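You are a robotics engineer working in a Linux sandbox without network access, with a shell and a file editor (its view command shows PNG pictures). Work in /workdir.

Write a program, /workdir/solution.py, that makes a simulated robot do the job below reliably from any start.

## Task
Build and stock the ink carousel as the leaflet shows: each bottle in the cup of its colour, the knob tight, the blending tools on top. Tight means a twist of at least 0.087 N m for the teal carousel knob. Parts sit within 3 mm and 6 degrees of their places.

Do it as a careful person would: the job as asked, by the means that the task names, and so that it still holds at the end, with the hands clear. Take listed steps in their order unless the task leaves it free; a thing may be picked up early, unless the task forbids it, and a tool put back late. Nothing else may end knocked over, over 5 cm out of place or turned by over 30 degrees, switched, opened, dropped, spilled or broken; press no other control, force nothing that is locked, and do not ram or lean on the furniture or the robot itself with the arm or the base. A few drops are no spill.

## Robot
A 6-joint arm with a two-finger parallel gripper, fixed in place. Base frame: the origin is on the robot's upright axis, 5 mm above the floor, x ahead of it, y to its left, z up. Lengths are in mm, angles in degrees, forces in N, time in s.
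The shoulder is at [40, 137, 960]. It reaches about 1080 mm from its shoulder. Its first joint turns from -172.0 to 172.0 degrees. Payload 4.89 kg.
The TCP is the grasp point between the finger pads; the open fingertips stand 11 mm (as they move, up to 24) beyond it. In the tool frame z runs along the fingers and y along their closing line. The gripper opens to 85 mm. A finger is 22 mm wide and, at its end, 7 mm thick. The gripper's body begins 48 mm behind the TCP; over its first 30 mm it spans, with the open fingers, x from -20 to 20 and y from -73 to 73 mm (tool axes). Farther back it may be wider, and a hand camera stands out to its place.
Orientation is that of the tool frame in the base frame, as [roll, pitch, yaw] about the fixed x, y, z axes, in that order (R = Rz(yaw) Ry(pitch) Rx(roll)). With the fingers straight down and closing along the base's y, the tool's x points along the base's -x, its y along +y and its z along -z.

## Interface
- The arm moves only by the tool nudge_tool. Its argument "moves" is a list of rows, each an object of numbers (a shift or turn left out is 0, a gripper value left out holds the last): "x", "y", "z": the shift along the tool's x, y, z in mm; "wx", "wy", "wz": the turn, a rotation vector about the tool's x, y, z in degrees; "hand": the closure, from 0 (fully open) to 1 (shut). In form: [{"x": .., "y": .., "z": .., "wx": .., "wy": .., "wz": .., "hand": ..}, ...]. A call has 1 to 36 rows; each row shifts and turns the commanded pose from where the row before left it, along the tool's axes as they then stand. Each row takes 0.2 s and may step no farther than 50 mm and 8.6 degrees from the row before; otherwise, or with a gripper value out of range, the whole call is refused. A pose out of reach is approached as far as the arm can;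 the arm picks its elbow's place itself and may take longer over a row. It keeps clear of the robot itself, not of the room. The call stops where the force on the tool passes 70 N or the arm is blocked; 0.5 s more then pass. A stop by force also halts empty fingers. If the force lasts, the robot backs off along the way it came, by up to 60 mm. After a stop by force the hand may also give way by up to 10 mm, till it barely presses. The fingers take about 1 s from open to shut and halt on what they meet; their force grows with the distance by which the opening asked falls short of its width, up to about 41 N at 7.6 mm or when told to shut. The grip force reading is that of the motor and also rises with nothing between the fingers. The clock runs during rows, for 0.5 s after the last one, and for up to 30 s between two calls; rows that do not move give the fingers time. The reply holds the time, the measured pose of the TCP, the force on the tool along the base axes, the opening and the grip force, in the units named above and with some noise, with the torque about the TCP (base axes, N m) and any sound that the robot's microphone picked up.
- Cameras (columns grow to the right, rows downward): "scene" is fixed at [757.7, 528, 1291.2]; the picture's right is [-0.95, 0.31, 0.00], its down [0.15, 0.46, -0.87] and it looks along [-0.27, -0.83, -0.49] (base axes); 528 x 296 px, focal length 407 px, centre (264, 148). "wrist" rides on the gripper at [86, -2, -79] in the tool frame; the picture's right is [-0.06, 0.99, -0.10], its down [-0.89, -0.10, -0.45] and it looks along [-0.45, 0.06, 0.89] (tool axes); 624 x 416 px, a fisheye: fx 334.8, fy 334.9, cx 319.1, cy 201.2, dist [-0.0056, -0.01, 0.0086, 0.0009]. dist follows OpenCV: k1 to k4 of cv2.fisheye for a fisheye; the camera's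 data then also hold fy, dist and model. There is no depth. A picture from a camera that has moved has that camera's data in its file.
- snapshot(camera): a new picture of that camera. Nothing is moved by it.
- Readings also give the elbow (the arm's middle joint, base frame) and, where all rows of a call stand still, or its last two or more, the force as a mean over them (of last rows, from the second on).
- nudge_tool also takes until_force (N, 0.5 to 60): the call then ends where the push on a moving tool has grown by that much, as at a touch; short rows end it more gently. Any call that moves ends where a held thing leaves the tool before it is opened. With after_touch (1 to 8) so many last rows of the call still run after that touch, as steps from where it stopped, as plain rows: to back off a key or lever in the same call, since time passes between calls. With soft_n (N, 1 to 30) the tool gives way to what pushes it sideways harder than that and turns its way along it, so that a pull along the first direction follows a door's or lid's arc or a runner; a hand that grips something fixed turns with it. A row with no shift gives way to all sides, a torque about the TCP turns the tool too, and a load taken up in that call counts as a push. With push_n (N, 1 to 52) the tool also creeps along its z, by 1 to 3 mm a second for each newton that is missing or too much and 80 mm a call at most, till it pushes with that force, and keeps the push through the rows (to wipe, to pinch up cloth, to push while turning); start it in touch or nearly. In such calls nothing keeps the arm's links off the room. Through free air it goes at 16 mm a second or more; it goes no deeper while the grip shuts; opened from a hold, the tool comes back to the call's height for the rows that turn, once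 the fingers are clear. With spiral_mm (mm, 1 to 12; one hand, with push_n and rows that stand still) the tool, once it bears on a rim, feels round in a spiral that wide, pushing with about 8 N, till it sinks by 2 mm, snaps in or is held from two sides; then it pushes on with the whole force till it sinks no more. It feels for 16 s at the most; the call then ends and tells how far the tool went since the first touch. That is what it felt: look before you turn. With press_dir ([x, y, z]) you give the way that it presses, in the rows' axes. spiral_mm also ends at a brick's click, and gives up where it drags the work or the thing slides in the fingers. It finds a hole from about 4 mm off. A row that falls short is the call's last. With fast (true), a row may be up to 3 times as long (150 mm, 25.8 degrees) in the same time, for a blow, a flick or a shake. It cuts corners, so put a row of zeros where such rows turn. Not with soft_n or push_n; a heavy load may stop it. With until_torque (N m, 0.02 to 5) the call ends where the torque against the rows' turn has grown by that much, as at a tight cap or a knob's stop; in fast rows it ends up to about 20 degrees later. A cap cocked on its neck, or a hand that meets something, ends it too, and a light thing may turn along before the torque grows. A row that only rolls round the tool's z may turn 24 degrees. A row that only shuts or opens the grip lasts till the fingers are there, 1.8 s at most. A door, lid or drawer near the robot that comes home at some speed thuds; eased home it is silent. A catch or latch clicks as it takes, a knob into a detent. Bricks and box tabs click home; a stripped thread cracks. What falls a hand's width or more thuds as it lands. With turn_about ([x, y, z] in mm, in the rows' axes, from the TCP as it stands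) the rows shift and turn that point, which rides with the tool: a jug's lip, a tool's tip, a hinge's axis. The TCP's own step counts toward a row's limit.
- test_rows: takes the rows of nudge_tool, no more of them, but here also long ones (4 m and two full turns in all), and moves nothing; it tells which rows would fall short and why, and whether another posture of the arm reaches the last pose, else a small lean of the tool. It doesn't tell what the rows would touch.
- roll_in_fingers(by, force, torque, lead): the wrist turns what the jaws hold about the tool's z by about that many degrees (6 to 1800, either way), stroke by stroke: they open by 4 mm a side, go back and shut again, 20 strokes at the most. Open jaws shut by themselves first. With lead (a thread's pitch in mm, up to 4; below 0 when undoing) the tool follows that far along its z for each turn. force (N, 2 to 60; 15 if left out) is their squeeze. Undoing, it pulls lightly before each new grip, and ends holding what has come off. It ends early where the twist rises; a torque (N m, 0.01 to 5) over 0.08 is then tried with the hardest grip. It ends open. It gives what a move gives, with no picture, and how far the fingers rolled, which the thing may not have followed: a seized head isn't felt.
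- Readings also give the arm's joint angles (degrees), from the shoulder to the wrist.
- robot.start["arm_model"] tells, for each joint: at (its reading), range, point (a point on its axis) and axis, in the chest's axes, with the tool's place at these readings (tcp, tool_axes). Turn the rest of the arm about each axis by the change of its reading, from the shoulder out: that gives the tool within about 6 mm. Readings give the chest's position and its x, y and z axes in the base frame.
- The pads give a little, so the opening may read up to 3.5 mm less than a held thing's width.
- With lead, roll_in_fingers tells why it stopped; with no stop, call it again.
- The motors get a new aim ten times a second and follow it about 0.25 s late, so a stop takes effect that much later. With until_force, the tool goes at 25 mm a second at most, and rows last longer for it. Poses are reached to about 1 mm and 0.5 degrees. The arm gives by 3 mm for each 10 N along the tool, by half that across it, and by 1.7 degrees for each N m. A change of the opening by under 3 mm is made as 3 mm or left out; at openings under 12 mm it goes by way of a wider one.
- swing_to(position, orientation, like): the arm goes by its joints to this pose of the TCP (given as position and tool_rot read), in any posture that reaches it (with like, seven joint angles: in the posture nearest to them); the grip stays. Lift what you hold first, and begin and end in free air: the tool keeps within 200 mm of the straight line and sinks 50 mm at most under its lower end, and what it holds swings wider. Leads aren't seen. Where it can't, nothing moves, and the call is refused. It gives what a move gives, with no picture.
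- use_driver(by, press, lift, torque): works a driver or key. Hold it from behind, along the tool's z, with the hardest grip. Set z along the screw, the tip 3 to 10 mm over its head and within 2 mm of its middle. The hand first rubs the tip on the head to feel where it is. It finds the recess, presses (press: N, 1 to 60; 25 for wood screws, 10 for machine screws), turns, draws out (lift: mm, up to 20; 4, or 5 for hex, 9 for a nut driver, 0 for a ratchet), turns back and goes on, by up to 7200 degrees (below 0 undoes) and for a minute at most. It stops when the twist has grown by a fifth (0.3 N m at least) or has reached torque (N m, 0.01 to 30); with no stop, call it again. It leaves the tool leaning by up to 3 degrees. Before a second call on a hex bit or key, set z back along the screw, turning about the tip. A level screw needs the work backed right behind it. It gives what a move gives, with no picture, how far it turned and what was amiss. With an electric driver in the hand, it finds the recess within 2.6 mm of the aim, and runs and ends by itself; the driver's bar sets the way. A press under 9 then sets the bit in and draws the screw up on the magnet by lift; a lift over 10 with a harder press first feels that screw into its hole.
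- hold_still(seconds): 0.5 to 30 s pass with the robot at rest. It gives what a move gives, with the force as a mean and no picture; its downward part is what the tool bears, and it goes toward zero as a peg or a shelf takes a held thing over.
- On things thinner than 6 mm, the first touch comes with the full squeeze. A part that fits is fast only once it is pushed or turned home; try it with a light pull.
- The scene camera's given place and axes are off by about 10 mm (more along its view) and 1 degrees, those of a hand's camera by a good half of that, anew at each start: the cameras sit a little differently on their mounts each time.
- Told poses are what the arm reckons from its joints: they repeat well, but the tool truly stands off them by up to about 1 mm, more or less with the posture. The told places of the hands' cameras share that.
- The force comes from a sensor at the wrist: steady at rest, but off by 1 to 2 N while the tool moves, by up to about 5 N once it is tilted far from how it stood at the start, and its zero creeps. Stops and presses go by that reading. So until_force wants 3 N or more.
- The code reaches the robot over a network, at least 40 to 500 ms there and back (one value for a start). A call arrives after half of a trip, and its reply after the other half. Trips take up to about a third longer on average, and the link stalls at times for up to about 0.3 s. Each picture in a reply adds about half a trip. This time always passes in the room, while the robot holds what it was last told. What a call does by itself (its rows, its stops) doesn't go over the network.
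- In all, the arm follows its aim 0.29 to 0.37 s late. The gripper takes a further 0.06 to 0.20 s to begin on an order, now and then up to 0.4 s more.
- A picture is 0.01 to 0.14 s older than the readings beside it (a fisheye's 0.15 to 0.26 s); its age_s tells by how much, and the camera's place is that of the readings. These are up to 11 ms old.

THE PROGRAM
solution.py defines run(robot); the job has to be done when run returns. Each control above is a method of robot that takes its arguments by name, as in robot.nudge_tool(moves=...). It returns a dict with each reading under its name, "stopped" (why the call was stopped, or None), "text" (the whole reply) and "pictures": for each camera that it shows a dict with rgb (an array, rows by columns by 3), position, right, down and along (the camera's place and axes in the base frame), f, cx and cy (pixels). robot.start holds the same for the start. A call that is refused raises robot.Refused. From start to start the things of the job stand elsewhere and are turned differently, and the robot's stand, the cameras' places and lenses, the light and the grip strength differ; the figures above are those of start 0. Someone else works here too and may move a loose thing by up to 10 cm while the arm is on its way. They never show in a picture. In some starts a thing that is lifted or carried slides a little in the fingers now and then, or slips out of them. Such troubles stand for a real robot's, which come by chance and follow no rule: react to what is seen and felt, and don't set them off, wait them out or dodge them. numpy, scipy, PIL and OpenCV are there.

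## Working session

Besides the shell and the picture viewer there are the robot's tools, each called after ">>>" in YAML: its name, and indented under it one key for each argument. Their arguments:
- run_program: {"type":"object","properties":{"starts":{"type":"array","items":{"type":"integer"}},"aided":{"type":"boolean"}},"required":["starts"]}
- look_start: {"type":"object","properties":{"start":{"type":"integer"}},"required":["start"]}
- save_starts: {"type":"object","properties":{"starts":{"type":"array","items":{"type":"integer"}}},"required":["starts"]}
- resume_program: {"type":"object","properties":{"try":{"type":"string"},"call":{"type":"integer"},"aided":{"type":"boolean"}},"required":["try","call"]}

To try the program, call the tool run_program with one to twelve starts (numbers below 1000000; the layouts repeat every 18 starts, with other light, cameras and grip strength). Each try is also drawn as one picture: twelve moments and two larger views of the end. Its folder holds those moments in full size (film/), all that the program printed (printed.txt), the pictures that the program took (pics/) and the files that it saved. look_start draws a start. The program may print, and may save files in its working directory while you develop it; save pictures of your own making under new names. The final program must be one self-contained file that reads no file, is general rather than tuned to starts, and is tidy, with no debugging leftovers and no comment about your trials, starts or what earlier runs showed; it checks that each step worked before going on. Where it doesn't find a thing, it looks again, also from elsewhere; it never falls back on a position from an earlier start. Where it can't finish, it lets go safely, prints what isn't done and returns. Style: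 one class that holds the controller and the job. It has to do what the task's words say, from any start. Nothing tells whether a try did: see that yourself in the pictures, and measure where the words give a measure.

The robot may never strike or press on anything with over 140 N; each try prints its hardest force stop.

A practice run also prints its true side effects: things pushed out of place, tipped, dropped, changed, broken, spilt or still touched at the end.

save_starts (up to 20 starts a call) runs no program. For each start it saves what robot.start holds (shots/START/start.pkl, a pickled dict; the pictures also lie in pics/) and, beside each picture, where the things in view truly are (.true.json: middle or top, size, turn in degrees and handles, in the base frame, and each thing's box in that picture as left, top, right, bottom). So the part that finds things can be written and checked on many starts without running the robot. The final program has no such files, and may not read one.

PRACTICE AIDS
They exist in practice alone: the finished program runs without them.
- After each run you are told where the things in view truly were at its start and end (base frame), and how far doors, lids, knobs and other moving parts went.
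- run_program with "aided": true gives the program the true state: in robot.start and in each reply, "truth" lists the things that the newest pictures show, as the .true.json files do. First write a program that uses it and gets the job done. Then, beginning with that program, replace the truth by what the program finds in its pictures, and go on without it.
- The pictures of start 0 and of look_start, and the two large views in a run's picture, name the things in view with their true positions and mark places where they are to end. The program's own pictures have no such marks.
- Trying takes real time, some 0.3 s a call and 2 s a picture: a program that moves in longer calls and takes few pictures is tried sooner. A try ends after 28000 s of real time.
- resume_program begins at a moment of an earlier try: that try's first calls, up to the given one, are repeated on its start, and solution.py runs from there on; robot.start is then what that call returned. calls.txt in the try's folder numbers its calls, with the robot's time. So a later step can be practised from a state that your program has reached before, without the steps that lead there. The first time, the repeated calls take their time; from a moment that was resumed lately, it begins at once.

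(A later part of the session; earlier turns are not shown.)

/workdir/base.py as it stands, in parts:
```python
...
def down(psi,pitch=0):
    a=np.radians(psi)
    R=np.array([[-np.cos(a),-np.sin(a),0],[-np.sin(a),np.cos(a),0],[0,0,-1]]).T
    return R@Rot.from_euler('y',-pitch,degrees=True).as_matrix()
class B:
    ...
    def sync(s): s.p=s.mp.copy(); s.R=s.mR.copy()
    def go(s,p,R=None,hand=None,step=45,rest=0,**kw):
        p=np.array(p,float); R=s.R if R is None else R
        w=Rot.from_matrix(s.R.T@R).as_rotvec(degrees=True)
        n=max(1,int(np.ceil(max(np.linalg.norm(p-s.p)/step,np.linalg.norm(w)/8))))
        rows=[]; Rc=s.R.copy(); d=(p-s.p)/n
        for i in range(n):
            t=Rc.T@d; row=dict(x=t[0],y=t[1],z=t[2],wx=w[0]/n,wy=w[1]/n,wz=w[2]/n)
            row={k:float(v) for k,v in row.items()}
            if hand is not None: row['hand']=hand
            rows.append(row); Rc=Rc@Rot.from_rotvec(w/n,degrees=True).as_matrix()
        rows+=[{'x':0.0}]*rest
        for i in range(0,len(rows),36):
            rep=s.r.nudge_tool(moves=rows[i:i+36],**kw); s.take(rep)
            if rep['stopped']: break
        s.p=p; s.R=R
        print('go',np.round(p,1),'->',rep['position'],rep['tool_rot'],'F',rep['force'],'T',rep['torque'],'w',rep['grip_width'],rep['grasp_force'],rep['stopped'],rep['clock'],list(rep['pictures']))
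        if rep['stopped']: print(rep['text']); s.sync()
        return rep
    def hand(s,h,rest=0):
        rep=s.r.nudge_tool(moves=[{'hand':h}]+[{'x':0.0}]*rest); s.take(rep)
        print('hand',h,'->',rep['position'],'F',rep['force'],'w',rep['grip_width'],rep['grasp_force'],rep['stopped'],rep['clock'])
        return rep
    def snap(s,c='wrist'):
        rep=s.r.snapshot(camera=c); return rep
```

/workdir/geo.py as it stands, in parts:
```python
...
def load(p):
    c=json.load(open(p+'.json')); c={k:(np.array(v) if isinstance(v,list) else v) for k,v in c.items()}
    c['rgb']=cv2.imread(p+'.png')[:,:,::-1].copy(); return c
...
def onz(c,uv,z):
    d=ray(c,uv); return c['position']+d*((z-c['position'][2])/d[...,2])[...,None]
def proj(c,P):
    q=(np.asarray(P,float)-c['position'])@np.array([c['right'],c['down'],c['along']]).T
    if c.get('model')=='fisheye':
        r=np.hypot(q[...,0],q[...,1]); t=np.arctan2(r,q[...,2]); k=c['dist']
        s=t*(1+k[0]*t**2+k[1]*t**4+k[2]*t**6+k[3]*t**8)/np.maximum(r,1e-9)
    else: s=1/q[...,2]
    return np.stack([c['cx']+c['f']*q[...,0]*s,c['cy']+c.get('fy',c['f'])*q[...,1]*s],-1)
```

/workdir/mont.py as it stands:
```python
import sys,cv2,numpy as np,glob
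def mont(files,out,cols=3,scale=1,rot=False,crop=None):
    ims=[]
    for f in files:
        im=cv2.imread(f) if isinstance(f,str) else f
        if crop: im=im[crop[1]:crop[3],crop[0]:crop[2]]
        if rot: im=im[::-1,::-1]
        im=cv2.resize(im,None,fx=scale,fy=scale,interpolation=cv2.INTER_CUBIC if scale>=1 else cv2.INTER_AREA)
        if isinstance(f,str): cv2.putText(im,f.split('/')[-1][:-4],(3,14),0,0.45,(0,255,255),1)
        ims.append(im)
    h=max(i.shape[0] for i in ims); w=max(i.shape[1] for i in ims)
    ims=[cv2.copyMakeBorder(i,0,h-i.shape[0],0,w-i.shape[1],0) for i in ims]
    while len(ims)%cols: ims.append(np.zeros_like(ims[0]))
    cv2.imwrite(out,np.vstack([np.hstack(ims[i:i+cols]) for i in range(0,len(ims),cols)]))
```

```bash
cd /workdir; cut -c1-200 runs/005_start0/printed.txt | head -32; ls runs/005_start0/pics/*.png | xargs -n1 basename | tr '\n' ' '
```

```text
go [ 450. -200. 1050.] -> [450.6, -200.3, 1049.6] [180.0, -0.1, 139.9] F [-0.2, 0.1, 0.4] T [-0.01, -0.02, -0.01] w 85.2 0.2 None 2.9 []
go [ 450. -200. 1000.] -> [450.5, -199.8, 999.6] [-179.8, 0.0, 140.0] F [0.1, 0.0, -0.1] T [0.02, -0.01, 0.01] w 85.2 0.1 None 4.3 []
go [ 288.8 -624.1 1000. ] -> [289.4, -624.8, 999.2] [-179.8, -0.3, 40.2] F [-0.2, 0.2, 0.0] T [-0.02, -0.02, -0.01] w 85.2 0.1 None 7.9 []
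go [ 288.8 -624.1  866.8] -> [289.8, -623.8, 866.6] [-179.9, -0.2, 40.3] F [-0.6, -0.3, 0.2] T [0.07, -0.1, 0.01] w 85.2 0.1 None 10.0 []
go [ 277.2 -626.3  866.8] -> [278.2, -626.1, 866.8] [180.0, -0.2, 80.0] F [0.2, 0.4, 0.6] T [-0.03, 0.03, -0.01] w 85.2 0.0 None 13.0 []
go [ 269.8 -635.3  866.8] -> [271.1, -635.4, 866.6] [-180.0, -0.2, 119.8] F [0.0, 0.3, 0.5] T [-0.01, 0.01, 0.0] w 85.2 0.1 None 16.2 []
go [ 270.  -647.1  866.8] -> [271.4, -646.9, 865.9] [-180.0, -0.2, 160.2] F [-0.6, 0.6, 0.4] T [-0.07, -0.07, 0.0] w 85.2 0.1 None 19.2 []
go [ 277.6 -656.   866.8] -> [279.2, -656.1, 866.6] [179.9, 0.1, -160.0] F [-0.9, 0.5, 0.4] T [-0.07, -0.12, 0.0] w 85.2 0.0 None 22.2 []
go [ 296.1 -680.8  860.7] -> [297.5, -680.5, 860.2] [-179.8, -26.0, 120.0] F [-1.4, 1.7, 0.5] T [-0.22, -0.22, -0.01] w 85.2 0.2 None 26.5 []
go [ 290.1 -682.6  960.4] -> [291.3, -682.5, 960.6] [-179.8, -25.9, 120.1] F [-1.7, 1.0, 0.3] T [-0.13, -0.25, -0.05] w 85.2 0.0 None 29.1 []
go [ 241.5 -586.3  844.7] -> [243.0, -586.0, 844.5] [179.9, 29.8, 120.1] F [0.6, -1.1, -0.3] T [0.13, 0.1, 0.02] w 85.2 0.1 None 32.5 []
go [ 240.9 -582.9  817.2] -> [242.5, -583.1, 816.8] [-179.9, 44.9, 120.2] F [1.7, -0.6, -0.3] T [0.04, 0.19, -0.09] w 85.2 0.0 None 34.9 []
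go [ 323.6 -464.4  811. ] -> [324.8, -463.8, 810.7] [-179.9, 45.1, 130.3] F [1.1, -1.6, -0.7] T [0.12, 0.11, 0.05] w 85.2 0.0 None 37.7 []
go [ 384.  -536.4  820.8] -> [385.6, -535.9, 820.7] [179.8, -25.7, 130.2] F [-2.0, 1.5, 0.9] T [-0.23, -0.3, -0.02] w 85.2 0.0 None 41.5 []
go [ 384.  -536.4  900. ] -> [385.5, -536.1, 900.3] [179.8, -25.7, 130.3] F [-2.0, 0.6, -0.2] T [-0.05, -0.25, -0.07] w 85.2 0.1 None 43.5 []
go [ 375.5 -300.   900. ] -> [376.6, -299.4, 899.7] [179.8, 40.0, 139.9] F [1.1, -1.2, -0.2] T [0.14, 0.13, 0.03] w 85.2 0.1 None 46.4 []
go [ 375.5 -300.   793.6] -> [376.8, -299.1, 793.4] [179.8, 40.0, 139.9] F [1.1, -1.4, -0.5] T [0.14, 0.11, 0.07] w 85.2 0.0 None 48.5 []
go [ 409.5 -327.7  785.6] -> [410.5, -327.9, 785.6] [-179.9, 0.2, 140.0] F [-0.8, 0.1, 0.1] T [0.0, -0.1, -0.01] w 85.2 0.1 None 51.5 []
go [ 409.5 -327.7  960. ] -> [410.5, -327.7, 959.6] [-179.9, 0.3, 140.0] F [-0.5, 0.1, -0.2] T [0.01, -0.06, -0.01] w 85.2 0.0 None 54.0 []
go [ 429.8 -228.4  960. ] -> [430.3, -227.5, 960.4] [-180.0, 55.0, 140.3] F [1.1, -1.3, -0.3] T [0.12, 0.09, 0.07] w 85.2 0.1 None 56.5 []
go [ 429.8 -228.4  867.8] -> [430.5, -227.7, 951.1] [179.8, 55.0, 140.2] F [1.0, -0.7, -0.3] T [0.06, 0.08, 0.05] w 85.2 0.1 None 57.8 []
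go [ 429.8 -228.4  960. ] -> [430.0, -227.8, 1043.1] [179.8, 55.0, 140.2] F [1.0, -1.4, -0.6] T [0.09, 0.07, 0.09] w 85.2 0.0 None 60.1 []
go [ 496.6 -278.2  960. ] -> [497.3, -277.6, 1043.0] [-179.7, 49.8, 140.5] F [1.2, -1.2, -0.4] T [0.09, 0.11, 0.06] w 85.2 0.0 None 61.5 []
go [ 496.6 -278.2  934.2] -> [497.5, -277.7, 1017.1] [-179.7, 50.0, 140.5] F [1.0, -1.4, -0.5] T [0.11, 0.07, 0.1] w 85.2 0.0 None 63.2 []
go [ 496.6 -278.2  980. ] -> [496.6, -277.7, 1063.4] [-179.7, 50.0, 140.5] F [1.4, -1.3, -0.8] T [0.09, 0.1, 0.03] w 85.2 0.1 None 65.8 []
go [ 533.7 -309.3  980. ] -> [534.0, -308.4, 1062.9] [-179.8, -0.1, 140.3] F [-0.3, -0.1, 0.1] T [0.02, -0.03, 0.02] w 85.2 0.0 None 68.2 []
go [ 533.7 -309.3  951.5] -> [534.4, -308.8, 1034.5] [-179.8, 0.0, 140.3] F [-0.4, 0.4, 0.3] T [-0.06, -0.06, 0.0] w 85.2 0.1 None 69.8 []
go [ 533.7 -309.3  960. ] -> [534.3, -308.8, 1042.9] [-179.8, 0.0, 140.3] F [-0.4, 0.2, -0.6] T [-0.02, -0.06, -0.01] w 85.2 0.1 None 71.6 []
go [453.4 -75.5 960. ] -> [453.5, -75.3, 1042.7] [-180.0, 55.2, 140.1] F [0.7, -1.9, -0.5] T [0.14, 0.06, 0.16] w 85.2 0.1 None 74.2 []
go [453.4 -75.5 816.4] -> [453.5, -74.9, 899.6] [-180.0, 55.1, 140.2] F [0.8, -1.3, -0.6] T [0.09, 0.05, 0.11] w 85.2 0.1 None 76.4 []
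go [472.6 -92.3 834.4] -> [472.8, -91.7, 918.2] [179.9, 19.9, 140.1] F [0.2, -0.4, 0.1] T [0.07, 0.06, 0.01] w 85.2 0.1 None 79.4 []
go [472.6 -92.3 960. ] -> [472.5, -91.8, 1043.4] [179.9, 20.0, 140.1] F [0.4, -0.7, -0.4] T [0.1, 0.07, 0.01] w 85.2 0.1 None 81.6 []
000_scene.png 000_wrist.png 006_wrist.png 009_wrist.png 011_wrist.png 014_wrist.png 016_wrist.png 019_wrist.png 021_wrist.png 024_wrist.png 026_wrist.png 029_wrist.png 031_wrist.png 036_wrist.png 039_wrist.png 044_wrist.png 049_wrist.png 050_scene.png 055_wrist.png 060_wrist.png 062_wrist.png 067_wrist.png 072_wrist.png 078_wrist.png 083_wrist.png 084_scene.png 086_wrist.png 091_wrist.png 093_wrist.png 094_scene.png 096_wrist.png 097_scene.png 099_wrist.png 100_scene.png 102_wrist.png 103_scene.png 105_wrist.png 106_scene.png 108_scene.png 110_wrist.png 111_scene.png 113_wrist.png 114_scene.png 
```

```bash
cd /workdir; python3 -c "
from mont import *
d='runs/005_start0/pics/'
mont([d+'%03d_wrist.png'%i for i in (19,26,29,31,36,39)],'v/a.png',3,2,False,(160,50,480,350))
mont([d+'%03d_scene.png'%i for i in (50,94,97,100,103,114)],'v/b.png',3,1.2)
"
```

```text
(no output)
```

View /workdir/v/a.png

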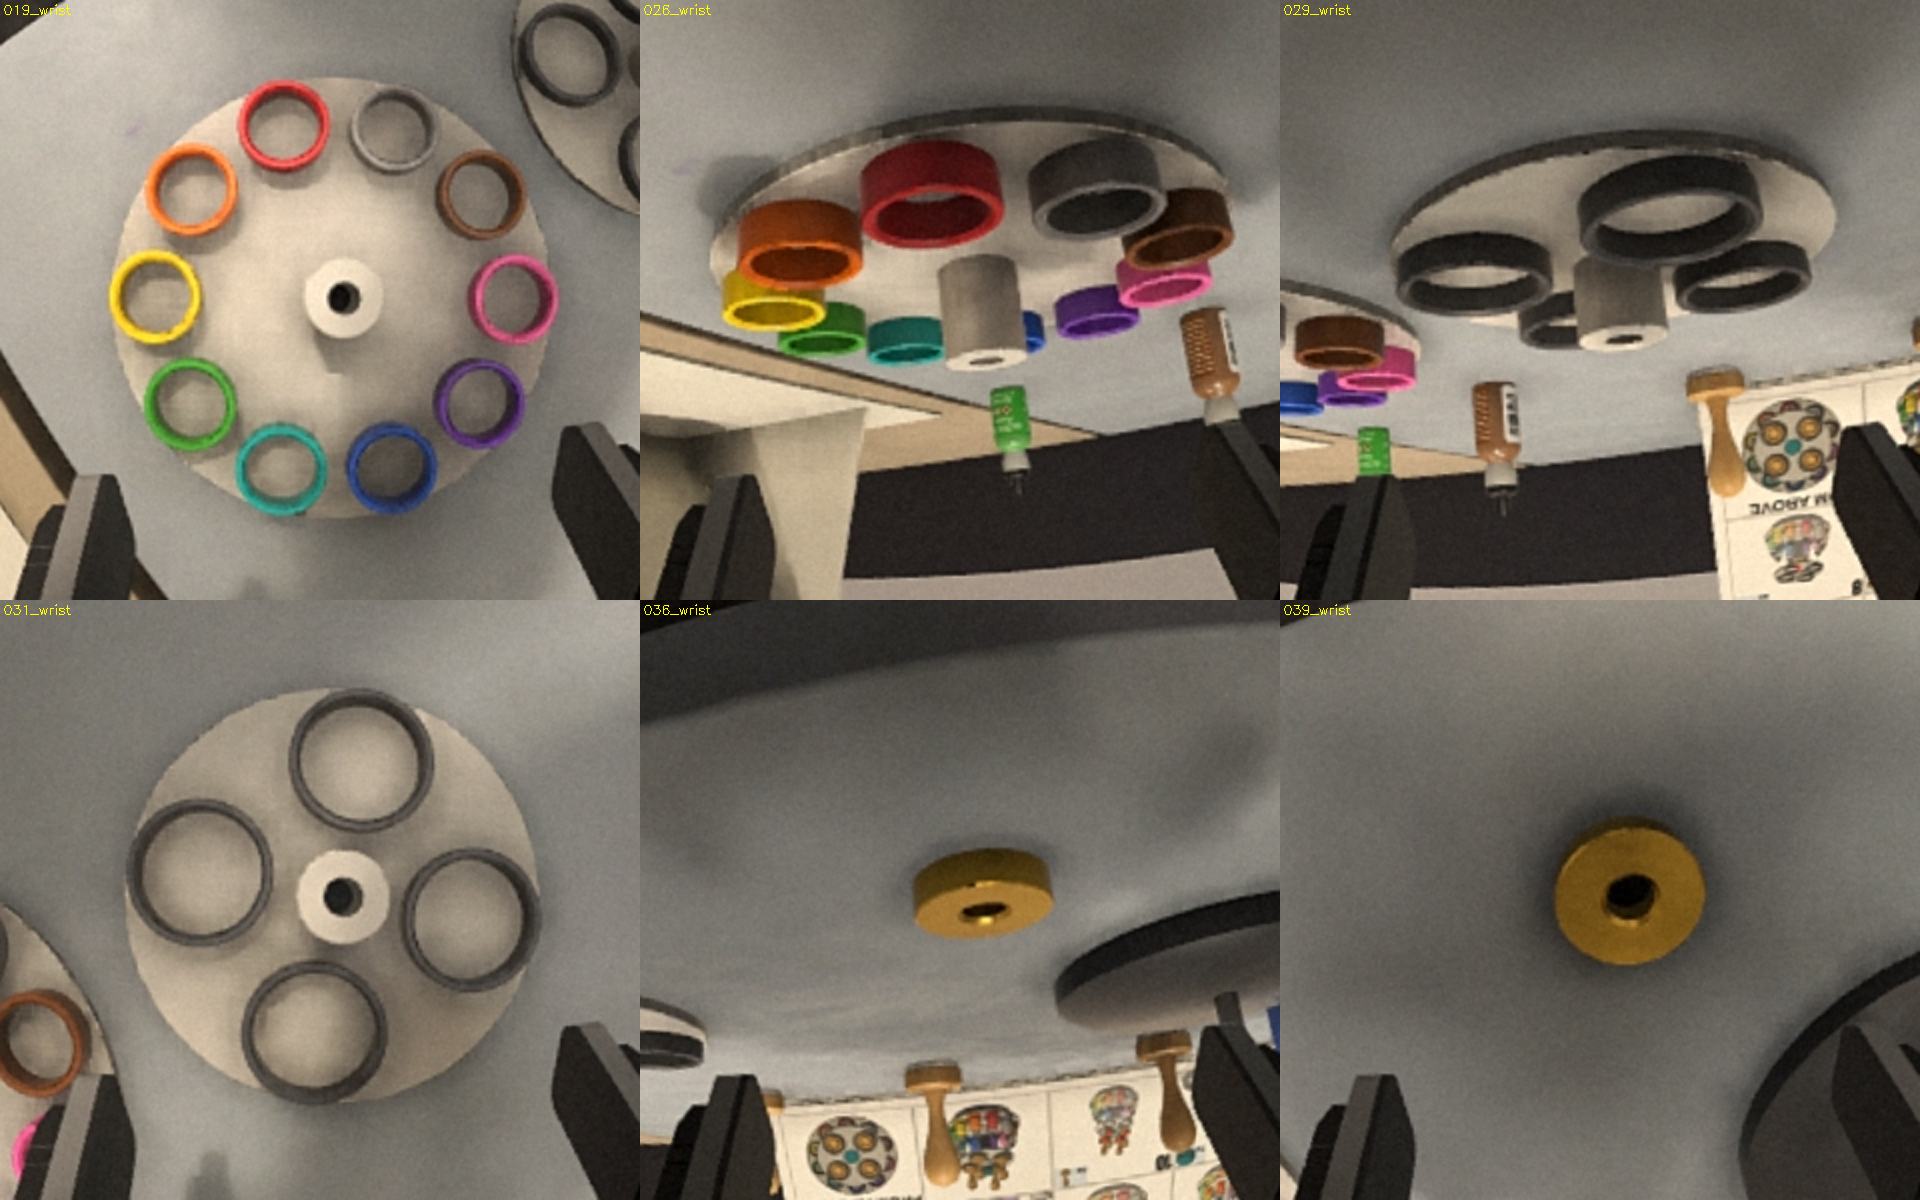

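View /workdir/v/b.png

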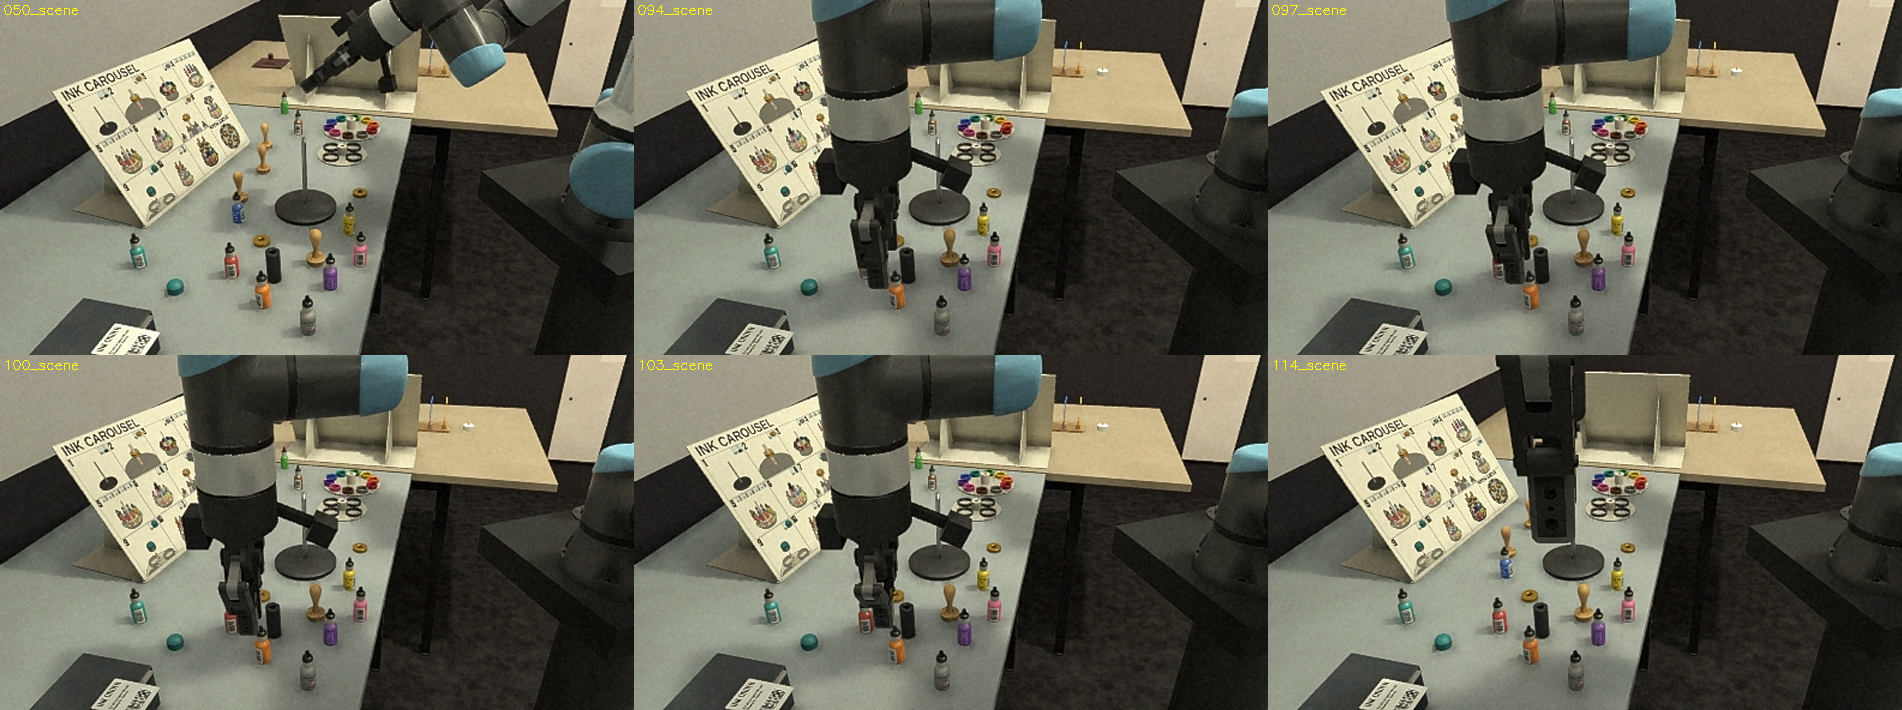

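```bash
cd /workdir; python3 - <<'E'
s=open('base.py').read()
s=s.replace("if rep['stopped']: print(rep['text']); s.sync()","if rep['stopped'] or np.linalg.norm(s.mp-s.p)>5: print('   !!',[l for l in rep['text'].split('\\n') if l.split(':')[0] not in ('clock','position','tool_rot','force','torque','grip_width','grasp_force','elbow','chest position','chest axes')]); s.sync()")
s=s.replace("rep=s.r.snapshot(camera=c); return rep","rep=s.r.snapshot(camera=c); s.log=getattr(s,'log',[])+[dict(rep['pictures'][c],name=c,p=s.mp,R=s.mR,w=s.last['grip_width'])]; pickle.dump(s.log,open('log.pkl','wb')); return rep")
open('base.py','w').write(s)
E
cat base.py > solution.py; cat >> solution.py <<'E'
def run(robot):
    b=B(robot)
    def view(p,psi,pitch,via=None,c='wrist'):
        R=down(psi,pitch)
        if via:
            b.go([b.p[0],b.p[1],via]); b.go([p[0],p[1],via],R)
        b.go(p,R,rest=2); b.snap(c)
    def aim(P,d,psi,pitch,via=None):
        R=down(psi,pitch)
        al=R@np.array([-0.45,0.06,0.89]); cam=np.array(P)-al*d
        view(cam-R@np.array([86,-2,-79.]),psi,pitch,via)
    view([700,230,1020],-12,0,None,'scene')
    b.hand(0.6,1); b.snap('scene')
    view([700,230,1020],-102,0,None,'scene')
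    b.hand(0.0,1); b.snap('scene')
    b.hand(0.8,1); b.snap('scene')
    view([700,230,1020],-12,0,None,'scene')
    view([700,230,1020],78,0,None,'scene')
    b.hand(0.0,1)
    b.go([450,-200,1050],down(-40))
    T=[286,-641,750]
    aim(T,220,-140,0,1000)
    for psi in (-100,-60,-20,20): aim(T,220,psi,0)
    aim(T,220,-60,-26); aim(T,320,-60,-26); aim(T,220,-60,30); aim(T,200,-60,45)
    aim([365,-500,750],180,-50,45); aim([365,-500,750],180,-50,-26)
    aim([396,-308,740],150,-40,40,900); aim([396,-308,740],140,-40,0)
    aim([524,-292,810],230,-40,55,960)
    aim([524,-292,810],230,50,45,960)
    aim([524,-292,885],140,50,55,960)
    aim([524,-292,897],140,-40,0,980)
    aim([484,-92,770],150,-40,55,960); aim([484,-92,770],160,-40,20)
    aim([615,27,770],140,-90,55,960)
    aim([560,-490,770],150,0,45,980)
    aim([636,-100,770],170,-10,10,980)
    aim([790,-134,745],135,-50,35,900)
    aim([790,-134,745],135,-50,0)
    view([700,100,800],-20,0,900)
    for h in (0.3,0.6,0.75,1.0):
        b.hand(h,1); b.snap()
    for h in (1.0,0.8,0.7,0.6,0.5,0.3,0.0):
        b.hand(h,1); b.go([700,100,768]); b.go([700,100,735],step=1,until_force=4); b.go([700,100,775],down(-20))
    for d in (0.2,0.2,0.2,0.5,-0.2,-0.2,-0.5,-0.5): b.go(b.p+[d,0,0])
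    for d in (0.2,0.2,0.2,0.5,-0.2,-0.2,-0.5,-0.5): b.go(b.p+[0,d,0])
    for d in (0.2,0.2,0.2,0.5,-0.2,-0.2,-0.5,-0.5): b.go(b.p+[0,0,d])
E
```

```text
(no output)
```

>>> run_program:
  starts: [0]

```text
start 0: the program ran to its end; ended at 253 s after 150 calls; force stops 0; side effects: none; picture: runs/006_start0/film.png
truly, at the start (base frame, mm): carousel foot middle [524.0, -292.0, 816.0], turned 66.0 degrees; large carousel tray middle [286.0, -641.0, 752.0], turned -137.0 degrees; black spacer tube middle [636.0, -100.0, 764.0], turned -161.0 degrees; small carousel tray middle [365.0, -500.0, 748.0], turned -110.0 degrees; brass glide ring middle [635.0, -207.0, 739.0], turned -93.0 degrees; brass glide ring middle [396.0, -308.0, 739.0], turned -24.0 degrees; sealed red ink bottle middle [701.0, -134.0, 769.0], turned 41.0 degrees; sealed orange ink bottle middle [666.0, -47.0, 769.0], turned 0.0 degrees; sealed yellow ink bottle middle [468.0, -185.0, 769.0], turned 106.0 degrees; sealed green ink bottle middle [429.0, -826.0, 769.0], turned -140.0 degrees; sealed teal ink bottle middle [852.0, -212.0, 769.0], turned 62.0 degrees; sealed blue ink bottle middle [662.0, -294.0, 769.0], turned 109.0 degrees; sealed purple ink bottle middle [553.0, -52.0, 769.0], turned -92.0 degrees; sealed pink ink bottle middle [484.0, -92.0, 769.0], turned 34.0 degrees; sealed brown ink bottle middle [432.0, -666.0, 769.0], turned 32.0 degrees; sealed grey ink bottle middle [615.0, 27.0, 769.0], turned 164.0 degrees
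truly, at the end (base frame, mm): large carousel tray middle [286.0, -641.0, 752.0], turned -137.0 degrees; black spacer tube middle [636.0, -100.0, 764.0], turned -161.0 degrees; small carousel tray middle [365.0, -500.0, 748.0], turned -110.0 degrees; brass glide ring middle [635.0, -207.0, 739.0], turned -93.0 degrees; sealed red ink bottle middle [701.0, -134.0, 769.0], turned 41.0 degrees; sealed orange ink bottle middle [666.0, -47.0, 769.0], turned 0.0 degrees; sealed yellow ink bottle middle [468.0, -185.0, 769.0], turned 106.0 degrees; sealed green ink bottle middle [429.0, -826.0, 769.0], turned -140.0 degrees; sealed teal ink bottle middle [852.0, -212.0, 769.0], turned 62.0 degrees; sealed blue ink bottle middle [662.0, -294.0, 769.0], turned 109.0 degrees; sealed purple ink bottle middle [553.0, -52.0, 769.0], turned -92.0 degrees; sealed pink ink bottle middle [484.0, -92.0, 769.0], turned 34.0 degrees; sealed grey ink bottle middle [615.0, 27.0, 769.0], turned 164.0 degrees; wooden blending tool middle [537.0, -604.0, 771.0], turned 9.0 degrees; wooden blending tool middle [556.0, -118.0, 771.0], turned -143.0 degrees; teal carousel knob middle [797.0, -125.0, 745.0], turned 126.0 degrees
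[-0.3, 0.1, 0.2] T [-0.01, -0.04, -0.02] w 84.7 0.1 None 230.3 []
go [700.2 100.  775. ] -> [699.9, 99.6, 774.9] [-180.0, 0.1, 159.8] F [-0.4, 0.1, 0.3] T [-0.03, -0.05, -0.02] w 84.7 0.1 None 231.6 []
go [699.7 100.  775. ] -> [699.9, 99.6, 774.9] [-180.0, 0.1, 159.8] F [-0.4, 0.1, 0.3] T [-0.01, -0.05, -0.02] w 84.7 0.1 None 232.8 []
go [699.7 100.2 775. ] -> [699.9, 99.5, 774.9] [-180.0, 0.1, 159.8] F [-0.2, 0.5, 0.2] T [-0.07, -0.03, -0.02] w 84.7 0.0 None 234.0 []
go [699.7 100.4 775. ] -> [699.9, 99.6, 774.9] [-180.0, 0.1, 159.8] F [-0.4, 0.2, 0.2] T [-0.02, -0.05, -0.03] w 84.7 0.0 None 235.3 []
go [699.7 100.6 775. ] -> [699.9, 99.6, 774.9] [-180.0, 0.1, 159.8] F [-0.5, 0.4, 0.4] T [-0.05, -0.07, -0.02] w 84.7 0.1 None 236.6 []
go [699.7 101.1 775. ] -> [699.5, 100.7, 775.1] [-180.0, 0.1, 159.8] F [-0.3, -0.3, 0.2] T [0.05, -0.05, -0.01] w 84.7 0.1 None 237.8 []
go [699.7 100.9 775. ] -> [699.5, 100.7, 775.2] [-180.0, 0.1, 159.8] F [-0.4, -0.2, -0.1] T [0.04, -0.06, -0.01] w 84.7 0.0 None 239.0 []
go [699.7 100.7 775. ] -> [699.5, 100.7, 775.2] [-180.0, 0.1, 159.8] F [-0.5, -0.3, -0.1] T [0.03, -0.07, -0.01] w 84.7 0.1 None 240.3 []
go [699.7 100.2 775. ] -> [700.3, 99.6, 775.2] [-180.0, 0.1, 159.8] F [-0.5, 0.2, 0.4] T [-0.02, -0.07, 0.0] w 84.7 0.1 None 241.6 []
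go [699.7  99.7 775. ] -> [700.3, 99.6, 775.2] [-180.0, 0.1, 159.8] F [-0.5, 0.1, 0.5] T [0.0, -0.07, 0.02] w 84.7 0.0 None 242.8 []
go [699.7  99.7 775.2] -> [700.3, 99.6, 775.2] [-180.0, 0.1, 159.8] F [-0.8, 0.3, 0.2] T [-0.03, -0.1, 0.0] w 84.7 0.0 None 244.0 []
go [699.7  99.7 775.4] -> [700.3, 99.6, 775.2] [-180.0, 0.1, 159.8] F [-0.5, 0.2, 0.6] T [-0.01, -0.06, 0.01] w 84.7 0.0 None 245.2 []
go [699.7  99.7 775.6] -> [700.3, 99.6, 775.2] [-180.0, 0.1, 159.8] F [-0.4, 0.0, 0.3] T [0.01, -0.06, -0.01] w 84.7 0.1 None 246.5 []
go [699.7  99.7 776.1] -> [700.2, 99.6, 776.3] [-180.0, 0.1, 159.8] F [-0.6, 0.7, 0.6] T [-0.1, -0.08, 0.0] w 84.7 0.1 None 247.7 []
go [699.7  99.7 775.9] -> [700.1, 99.6, 776.3] [-180.0, 0.1, 159.8] F [-0.6, 0.7, 0.3] T [-0.09, -0.09, -0.01] w 84.7 0.0 None 248.9 []
go [699.7  99.7 775.7] -> [700.1, 99.6, 776.3] [-180.0, 0.1, 159.8] F [-0.6, 0.4, 0.3] T [-0.06, -0.1, 0.0] w 84.7 0.0 None 250.1 []
go [699.7  99.7 775.2] -> [700.0, 99.6, 775.1] [-180.0, 0.1, 159.8] F [-0.6, 0.3, 0.0] T [-0.05, -0.09, 0.0] w 84.7 0.1 None 251.4 []
go [699.7  99.7 774.7] -> [700.1, 99.6, 775.2] [-180.0, 0.1, 159.8] F [-0.7, 0.1, 0.5] T [-0.02, -0.1, -0.01] w 84.7 0.1 None 252.6 []
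```

```bash
cd /workdir; grep -B1 '!!' runs/006_start0/printed.txt | cut -c1-420; python3 -c "
import pickle
from mont import *
from geo import *
L=pickle.load(open('runs/006_start0/log.pkl','rb'))
print(len(L))
ims=[]
for i,ax in zip((0,1,5,2,3,4),(0,0,0,1,1,1)):
    c=L[i]
    u,z=np.meshgrid(np.arange(-120,130,0.4),np.arange(-200,40,0.4))
    P=c['p']+u[...,None]*c['R'][:,ax]+z[...,None]*c['R'][:,2]
    uv=proj(c,P).astype(np.float32)
    im=cv2.remap(c['rgb'][:,:,::-1].copy(),uv[...,0],uv[...,1],cv2.INTER_CUBIC)
    im=(255*(im/255.)**0.5).astype(np.uint8)
    for g in range(-120,130,20): cv2.line(im,(int((g+120)/.4),0),(int((g+120)/.4),600),(0,255,255) if g==0 else (0,160,0),1)
    for g in range(-200,40,20): cv2.line(im,(0,int((g+200)/.4)),(700,int((g+200)/.4)),(0,255,255) if g==0 else (0,160,0),1)
    ims.append(im)
mont(ims,'v/a.png',3)
"
```

```text
go [ 429.8 -228.4  867.8] -> [430.3, -228.1, 951.1] [179.6, 55.0, 139.8] F [0.9, -1.6, -0.4] T [0.11, 0.08, 0.12] w 85.2 0.0 None 85.9 []
   !! ['joint angles: [-58.8, 3.3, 0.0, 159.6, 216.3, 74.5, -10.9]', "out of reach, approached as far as the arm can: row 1 (row 1: the arm would meet the robot's body; short by 22.0 mm and 0.0 degrees)", "joints allow a turn about the tool's z of: [180.0, -160.0]"]
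--
go [453.4 -75.5 816.4] -> [453.6, -75.5, 840.4] [-179.4, 55.0, 140.2] F [0.6, -1.7, -0.6] T [0.12, 0.04, 0.17] w 85.2 0.1 None 111.5 []
   !! ['joint angles: [-20.1, 44.9, 0.0, 157.6, 255.8, 106.7, 11.6]', "out of reach, approached as far as the arm can: row 4 (row 4: the arm would meet the robot's body; short by 24.0 mm and 0.0 degrees)", "joints allow a turn about the tool's z of: [160.0, -180.0]"]
--
go [700. 100. 735.] -> [699.7, 100.6, 758.8] [179.9, 0.0, 160.1] F [-0.4, -0.2, 1.0] T [0.02, -0.08, 0.0] w 0.0 31.2 stopped in row 12: the force on the tool changed by as much as was asked; the commanded pose now lies on the row's line, as far along as the tool got 171.8 []
   !! ['joint angles: [-3.1, 39.1, 0.0, 98.4, 137.6, 89.9, 16.8]', "joints allow a turn about the tool's z of: [150.0, -190.0]", "stopped in row 12: the force on the tool changed by as much as was asked; the commanded pose now lies on the row's line, as far along as the tool got"]
--
go [700. 100. 735.] -> [700.4, 100.5, 759.3] [179.9, 0.1, 160.1] F [-0.5, 0.1, 0.0] T [0.0, -0.08, 0.0] w 16.8 0.1 stopped in row 13: the force on the tool changed by as much as was asked; the commanded pose now lies on the row's line, as far along as the tool got 179.5 []
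   !! ['joint angles: [-3.1, 39.2, 0.0, 98.2, 137.4, 89.9, 16.8]', "joints allow a turn about the tool's z of: [150.0, -190.0]", "stopped in row 13: the force on the tool changed by as much as was asked; the commanded pose now lies on the row's line, as far along as the tool got"]
--
go [700. 100. 735.] -> [700.2, 99.6, 759.0] [179.9, 0.1, 160.1] F [-0.5, 0.2, 1.1] T [-0.03, -0.11, 0.01] w 25.9 0.0 stopped in row 12: the force on the tool changed by as much as was asked; the commanded pose now lies on the row's line, as far along as the tool got 187.3 []
   !! ['joint angles: [-3.1, 39.2, 0.0, 98.3, 137.5, 89.9, 16.8]', "joints allow a turn about the tool's z of: [150.0, -190.0]", "stopped in row 12: the force on the tool changed by as much as was asked; the commanded pose now lies on the row's line, as far along as the tool got"]
--
go [700. 100. 735.] -> [699.3, 100.0, 758.3] [-179.7, 0.1, 160.1] F [-0.9, 0.5, 0.6] T [-0.06, -0.12, 0.02] w 34.1 0.1 stopped in row 12: the force on the tool changed by as much as was asked; the commanded pose now lies on the row's line, as far along as the tool got 194.7 []
   !! ['joint angles: [-2.9, 39.2, 0.0, 98.3, 137.5, 90.3, 16.9]', "joints allow a turn about the tool's z of: [150.0, -190.0]", "stopped in row 12: the force on the tool changed by as much as was asked; the commanded pose now lies on the row's line, as far along as the tool got"]
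--
go [700. 100. 735.] -> [699.9, 99.9, 757.2] [-180.0, -0.4, 159.8] F [-0.3, 0.1, 0.9] T [-0.02, -0.05, 0.01] w 42.7 0.0 stopped in row 14: the force on the tool changed by as much as was asked; the commanded pose now lies on the row's line, as far along as the tool got 202.6 []
   !! ['joint angles: [-3.1, 39.4, 0.0, 98.0, 137.1, 89.9, 17.1]', "joints allow a turn about the tool's z of: [150.0, -190.0]", "stopped in row 14: the force on the tool changed by as much as was asked; the commanded pose now lies on the row's line, as far along as the tool got"]
--
go [700. 100. 735.] -> [700.1, 100.1, 753.8] [-180.0, 0.1, 159.8] F [-0.5, 0.0, 1.0] T [0.0, -0.11, 0.03] w 60.0 0.4 stopped in row 17: the force on the tool changed by as much as was asked; the commanded pose now lies on the row's line, as far along as the tool got 211.3 []
   !! ['joint angles: [-3.1, 39.7, 0.0, 98.3, 138.1, 90.0, 17.2]', "joints allow a turn about the tool's z of: [150.0, -190.0]", "stopped in row 17: the force on the tool changed by as much as was asked; the commanded pose now lies on the row's line, as far along as the tool got"]
--
go [700. 100. 735.] -> [700.2, 100.5, 745.8] [-180.0, 0.1, 160.3] F [-0.2, 0.5, 1.1] T [-0.04, -0.04, 0.0] w 85.2 0.6 stopped in row 25: the force on the tool changed by as much as was asked; the commanded pose now lies on the row's line, as far along as the tool got 221.8 []
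   !! ['joint angles: [-3.0, 40.5, 0.0, 98.4, 139.0, 90.0, 16.7]', "joints allow a turn about the tool's z of: [150.0, -190.0]", "stopped in row 25: the force on the tool changed by as much as was asked; the commanded pose now lies on the row's line, as far along as the tool got"]
36
```

View /workdir/v/a.png

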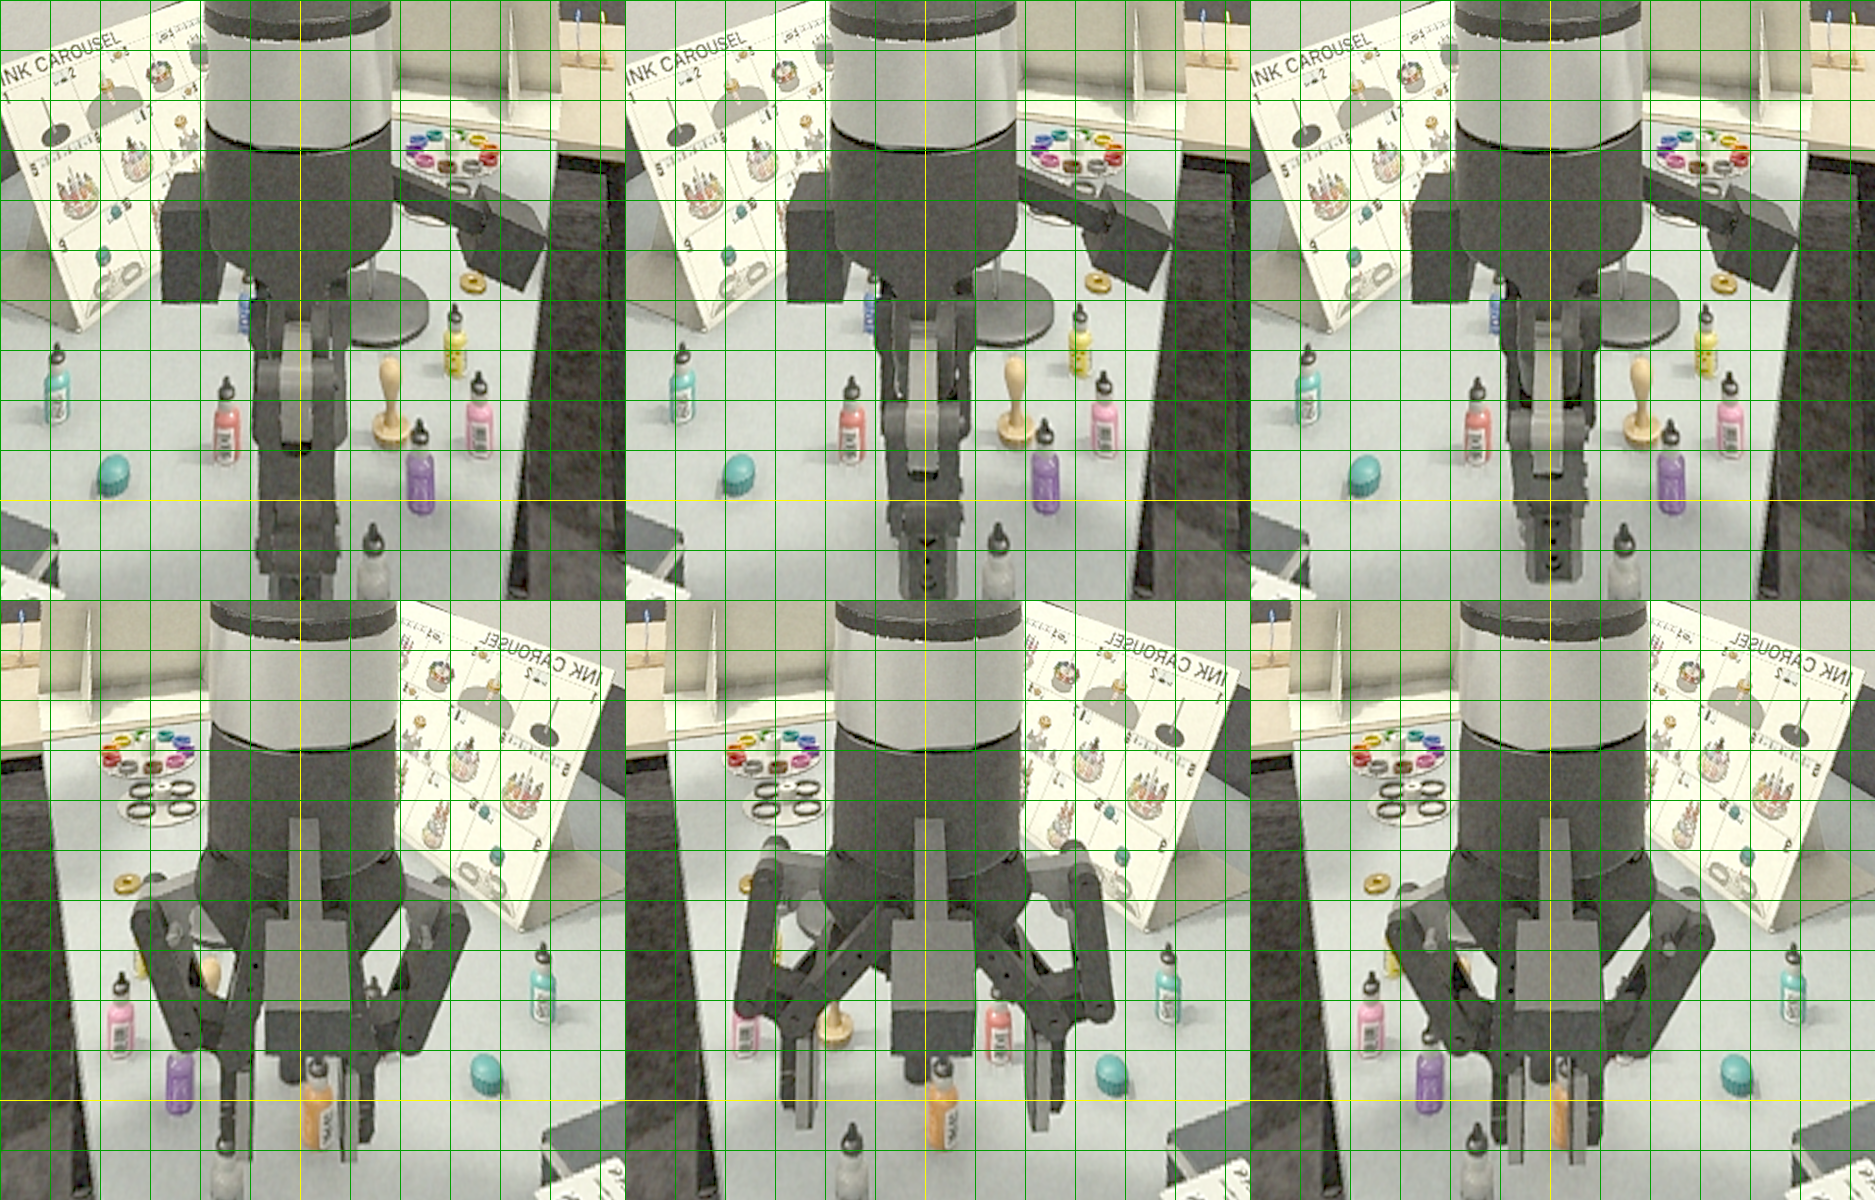

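```bash
cd /workdir; cat > meas.py <<'E'
import numpy as np, cv2, pickle
from scipy.spatial.transform import Rotation as Rot
from scipy.optimize import least_squares
from geo import *
from mont import mont
L=pickle.load(open('runs/006_start0/log.pkl','rb'))
def corr(c,x):
    A=np.array([c['right'],c['down'],c['along']]).T
    A2=A@Rot.from_rotvec(x[3:6],degrees=True).as_matrix()
    d=dict(c,position=c['position']+A@x[:3],right=A2[:,0],down=A2[:,1],along=A2[:,2])
    if len(x)>6: d.update(f=c['f']+x[6],fy=c['fy']+x[6],cx=c['cx']+x[7],cy=c['cy']+x[8])
    return d
# tubes: (cx,cy,rin,rout,z0,z1)
def inside(T,P):
    m=np.zeros(P.shape[:-1],bool)
    for cx,cy,ri,ro,z0,z1 in T:
        r=np.hypot(P[...,0]-cx,P[...,1]-cy); m|=(r>ri+.05)&(r<ro-.05)&(P[...,2]>z0+.02)&(P[...,2]<z1-.02)
    return m
def idx(T,C):
    out=[]
    for i,t in enumerate(T):
        for a in (2,3):
            for b in (4,5):
                if t[a]<=0: continue
                n=int(12+t[a]*1.5)
                out+=[(i,a,b,p) for p in np.arange(n)*2*np.pi/n]
    I=np.array(out); P,_=pts(T,I)
    d=C-P; d/=np.linalg.norm(d,axis=1,keepdims=True)
    v=~inside(T,P[:,None]+d[:,None]*np.r_[0.3,0.6,np.arange(1,90,1.)][None,:,None]).any(1)
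    return I[v]
def pts(T,I):
    T=np.array(T); i,a,b=I[:,:3].astype(int).T; p=I[:,3]; r=T[i,a]
    return np.c_[T[i,0]+r*np.cos(p),T[i,1]+r*np.sin(p),T[i,b]],np.c_[-np.sin(p),np.cos(p),0*p]
def match(c,P,Tn,sig):
    uv=proj(c,P); t=proj(c,P+0.1*Tn)-uv; t/=np.linalg.norm(t,axis=1,keepdims=True); n=np.c_[-t[:,1],t[:,0]]
    o=np.arange(-3*sig-1,3*sig+1.01,0.25); im=cv2.GaussianBlur(c['rgb'].astype(np.float32),(0,0),0.6)
    S=0
    for k in (-1,0,1):
        q=(uv[:,None]+k*t[:,None]+n[:,None]*o[None,:,None]).astype(np.float32)
        S=S+cv2.remap(im,q[...,0],q[...,1],cv2.INTER_CUBIC)/3
    g=np.linalg.norm(S[:,4:]-S[:,:-4],axis=2); o=o[2:-2]
    pk=(g[:,1:-1]>g[:,:-2])&(g[:,1:-1]>=g[:,2:])&(g[:,1:-1]>6)
    sc=pk*np.sqrt(g[:,1:-1])*np.exp(-o[1:-1]**2/2/sig**2); j=sc.argmax(1); ok=sc.max(1)>0
    return uv+n*o[1:-1][j][:,None],n,ok
def fit(views,fn,x0,cal,fitcal=False,sigs=(5,4,3,2,1.5,1,1,0.7,0.7)):
    x=np.r_[x0,cal] if fitcal else np.array(x0,float); k=len(x0)
    for sig in sigs:
        cl=x[k:] if fitcal else cal; M=[]
        for c in views:
            cc=corr(c,cl); T=fn(x[:k]); I=idx(T,cc['position']); P,Tn=pts(T,I); q,n,ok=match(cc,P,Tn,sig); M.append((c,I[ok],q[ok],n[ok]))
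        def res(x):
            cl=x[k:] if fitcal else cal; T=fn(x[:k])
            return np.concatenate([((proj(corr(c,cl),pts(T,I)[0])-q)*n).sum(1) for c,I,q,n in M])
        r=least_squares(res,x,loss='cauchy',f_scale=sig/2,max_nfev=8); x=r.x
    print('medres',np.median(abs(r.fun)))
    i=0
    for c,I,q,n in M:
        e=r.fun[i:i+len(I)]; i+=len(I); g=abs(e)<1.2; print('  shift',np.linalg.lstsq(n[g],e[g],rcond=None)[0].round(2),np.median(abs(e)).round(2),end='')
    print()
    return x
def draw(c,T,cal,z=4):
    cc=corr(c,cal); P,_=pts(T,idx(T,cc['position'])); uv=proj(cc,P)
    im=cv2.resize(c['rgb'][:,:,::-1],None,fx=z,fy=z,interpolation=cv2.INTER_CUBIC); q=((uv+.5)*z).astype(int)
    for p in q: cv2.circle(im,tuple(map(int,p)),1,(255,255,0),-1)
    a=np.maximum(q.min(0)-20,0); b=q.max(0)+20
    return im[a[1]:b[1],a[0]:b[0]]
def tray(x,N=10):
    X,Y,Z,yaw,Rp,hp,Rc,ri,ro,hc,rh,rH,hh=x
    return [(X,Y,rh,Rp,Z,Z+hp),(X,Y,rh,rH,Z+hp,Z+hh)]+[(X+Rc*np.cos(a),Y+Rc*np.sin(a),ri,ro,Z+hp,Z+hc) for a in np.radians(yaw+360/N*np.arange(N))]
E
cat > m1.py <<'E'
from meas import *
np.set_printoptions(suppress=True,precision=2,linewidth=200)
c=L[12]
cups=np.array([[284,126],[191,190],[155,297],[191,404],[281,470],[391,469],[480,404],[514,298],[482,195],[395,128]])/2+[160,50]
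P=onz(c,cups,749); m=P.mean(0); print(m,np.linalg.norm(P-m,axis=1),np.degrees(np.arctan2(*(P-m)[:,1::-1].T)))
yaw=np.degrees(np.arctan2(*(P-m)[0,1::-1]))
x0=np.array([m[0],m[1],735,yaw,80,3,62,13,15.5,14,5,12,34])
sc=np.linalg.norm(P-m,axis=1).mean()/62; x0[4:]*=sc
x=fit([c],lambda y:tray(np.r_[y[:4],y[4],3,62,y[5:7],14,y[7:9],34]),x0[[0,1,2,3,4,7,8,10,11]],np.zeros(6),sigs=(3,2,2,1,1))
print(x)
x0=np.r_[x[:4],x[4],3,62,x[5:7],14,x[7:9],34]
A=np.array([c['right'],c['down'],c['along']]); cal=np.r_[A@(np.array([286,-641,735])-x0[:3]),0,0,0]; x0[:3]=[286,-641,735]
x=fit(L[7:16],lambda y:tray(np.r_[y,x0[4:]]),x0[:4],cal,True,sigs=(5,4,4,3,3,2)); x0[:4]=x[:4]; cal=x[4:]
x=fit(L[7:16],tray,x0,cal,True,sigs=(3,2,1.5,1,1,.7,.7)); print(x)
np.save('cal0.npy',x[13:])
mont([draw(c,tray(x[:13]),x[13:],2) for c in L[7:16]],'v/a.png',3)
x=fit(L[7:16],tray,x[:13],np.r_[x[13:],0,0,0],True,sigs=(1,.7,.7)); print(x)
E
time python3 m1.py
```

```text
[ 292.23 -637.53  749.  ] [60.69 60.97 61.04 60.58 61.05 61.05 61.15 61.01 61.04 61.09] [ 132.1   168.31 -155.89 -119.93  -83.98  -48.22  -12.07   24.61   60.11   96.04]
medres 0.263312961896308
  shift [-0.02  0.01] 0.26
[ 292.23 -637.56  734.64  131.89   79.42   12.45   15.5     4.94   11.87]
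medres 0.4416912429223039
  shift [-0.17  0.12] 0.3  shift [0.27 0.04] 0.44  shift [0.07 0.01] 0.44  shift [0.   0.04] 0.29  shift [-0.06  0.02] 0.3  shift [ 0.01 -0.14] 0.3  shift [-0.04  0.03] 0.3  shift [-0.1 -0.1] 0.51  shift [-0.12 -0.09] 0.73
medres 0.3452527839149496
  shift [-0.14  0.13] 0.34  shift [0.31 0.05] 0.35  shift [0.09 0.05] 0.34  shift [0.02 0.07] 0.34  shift [-0.09  0.04] 0.34  shift [ 0.02 -0.08] 0.34  shift [-0.06 -0.02] 0.34  shift [-0.07 -0.1 ] 0.36  shift [-0.24 -0.05] 0.4
[ 286.19 -641.21  735.28  132.45   80.24    5.03   62.61   12.43   15.68   15.46    5.     12.07   34.12   -5.29    1.04   -5.08    0.01   -0.4    -0.53]
medres 0.34555528067236274
  shift [-0.14  0.11] 0.34  shift [0.3  0.06] 0.35  shift [0.1  0.04] 0.34  shift [-0.    0.07] 0.34  shift [-0.08  0.03] 0.34  shift [ 0.04 -0.06] 0.33  shift [-0.07 -0.04] 0.35  shift [-0.03 -0.06] 0.36  shift [-0.19 -0.05] 0.38
[ 286.18 -641.22  735.35  132.49   81.59    4.93   63.66   12.65   15.95   15.51    5.07   12.32   34.27   -5.49    0.91   -5.06    1.     -1.14   -0.59   -5.36   -4.26   -5.87]
real	0m9.851s
user	0m13.046s
sys	0m0.626s
```

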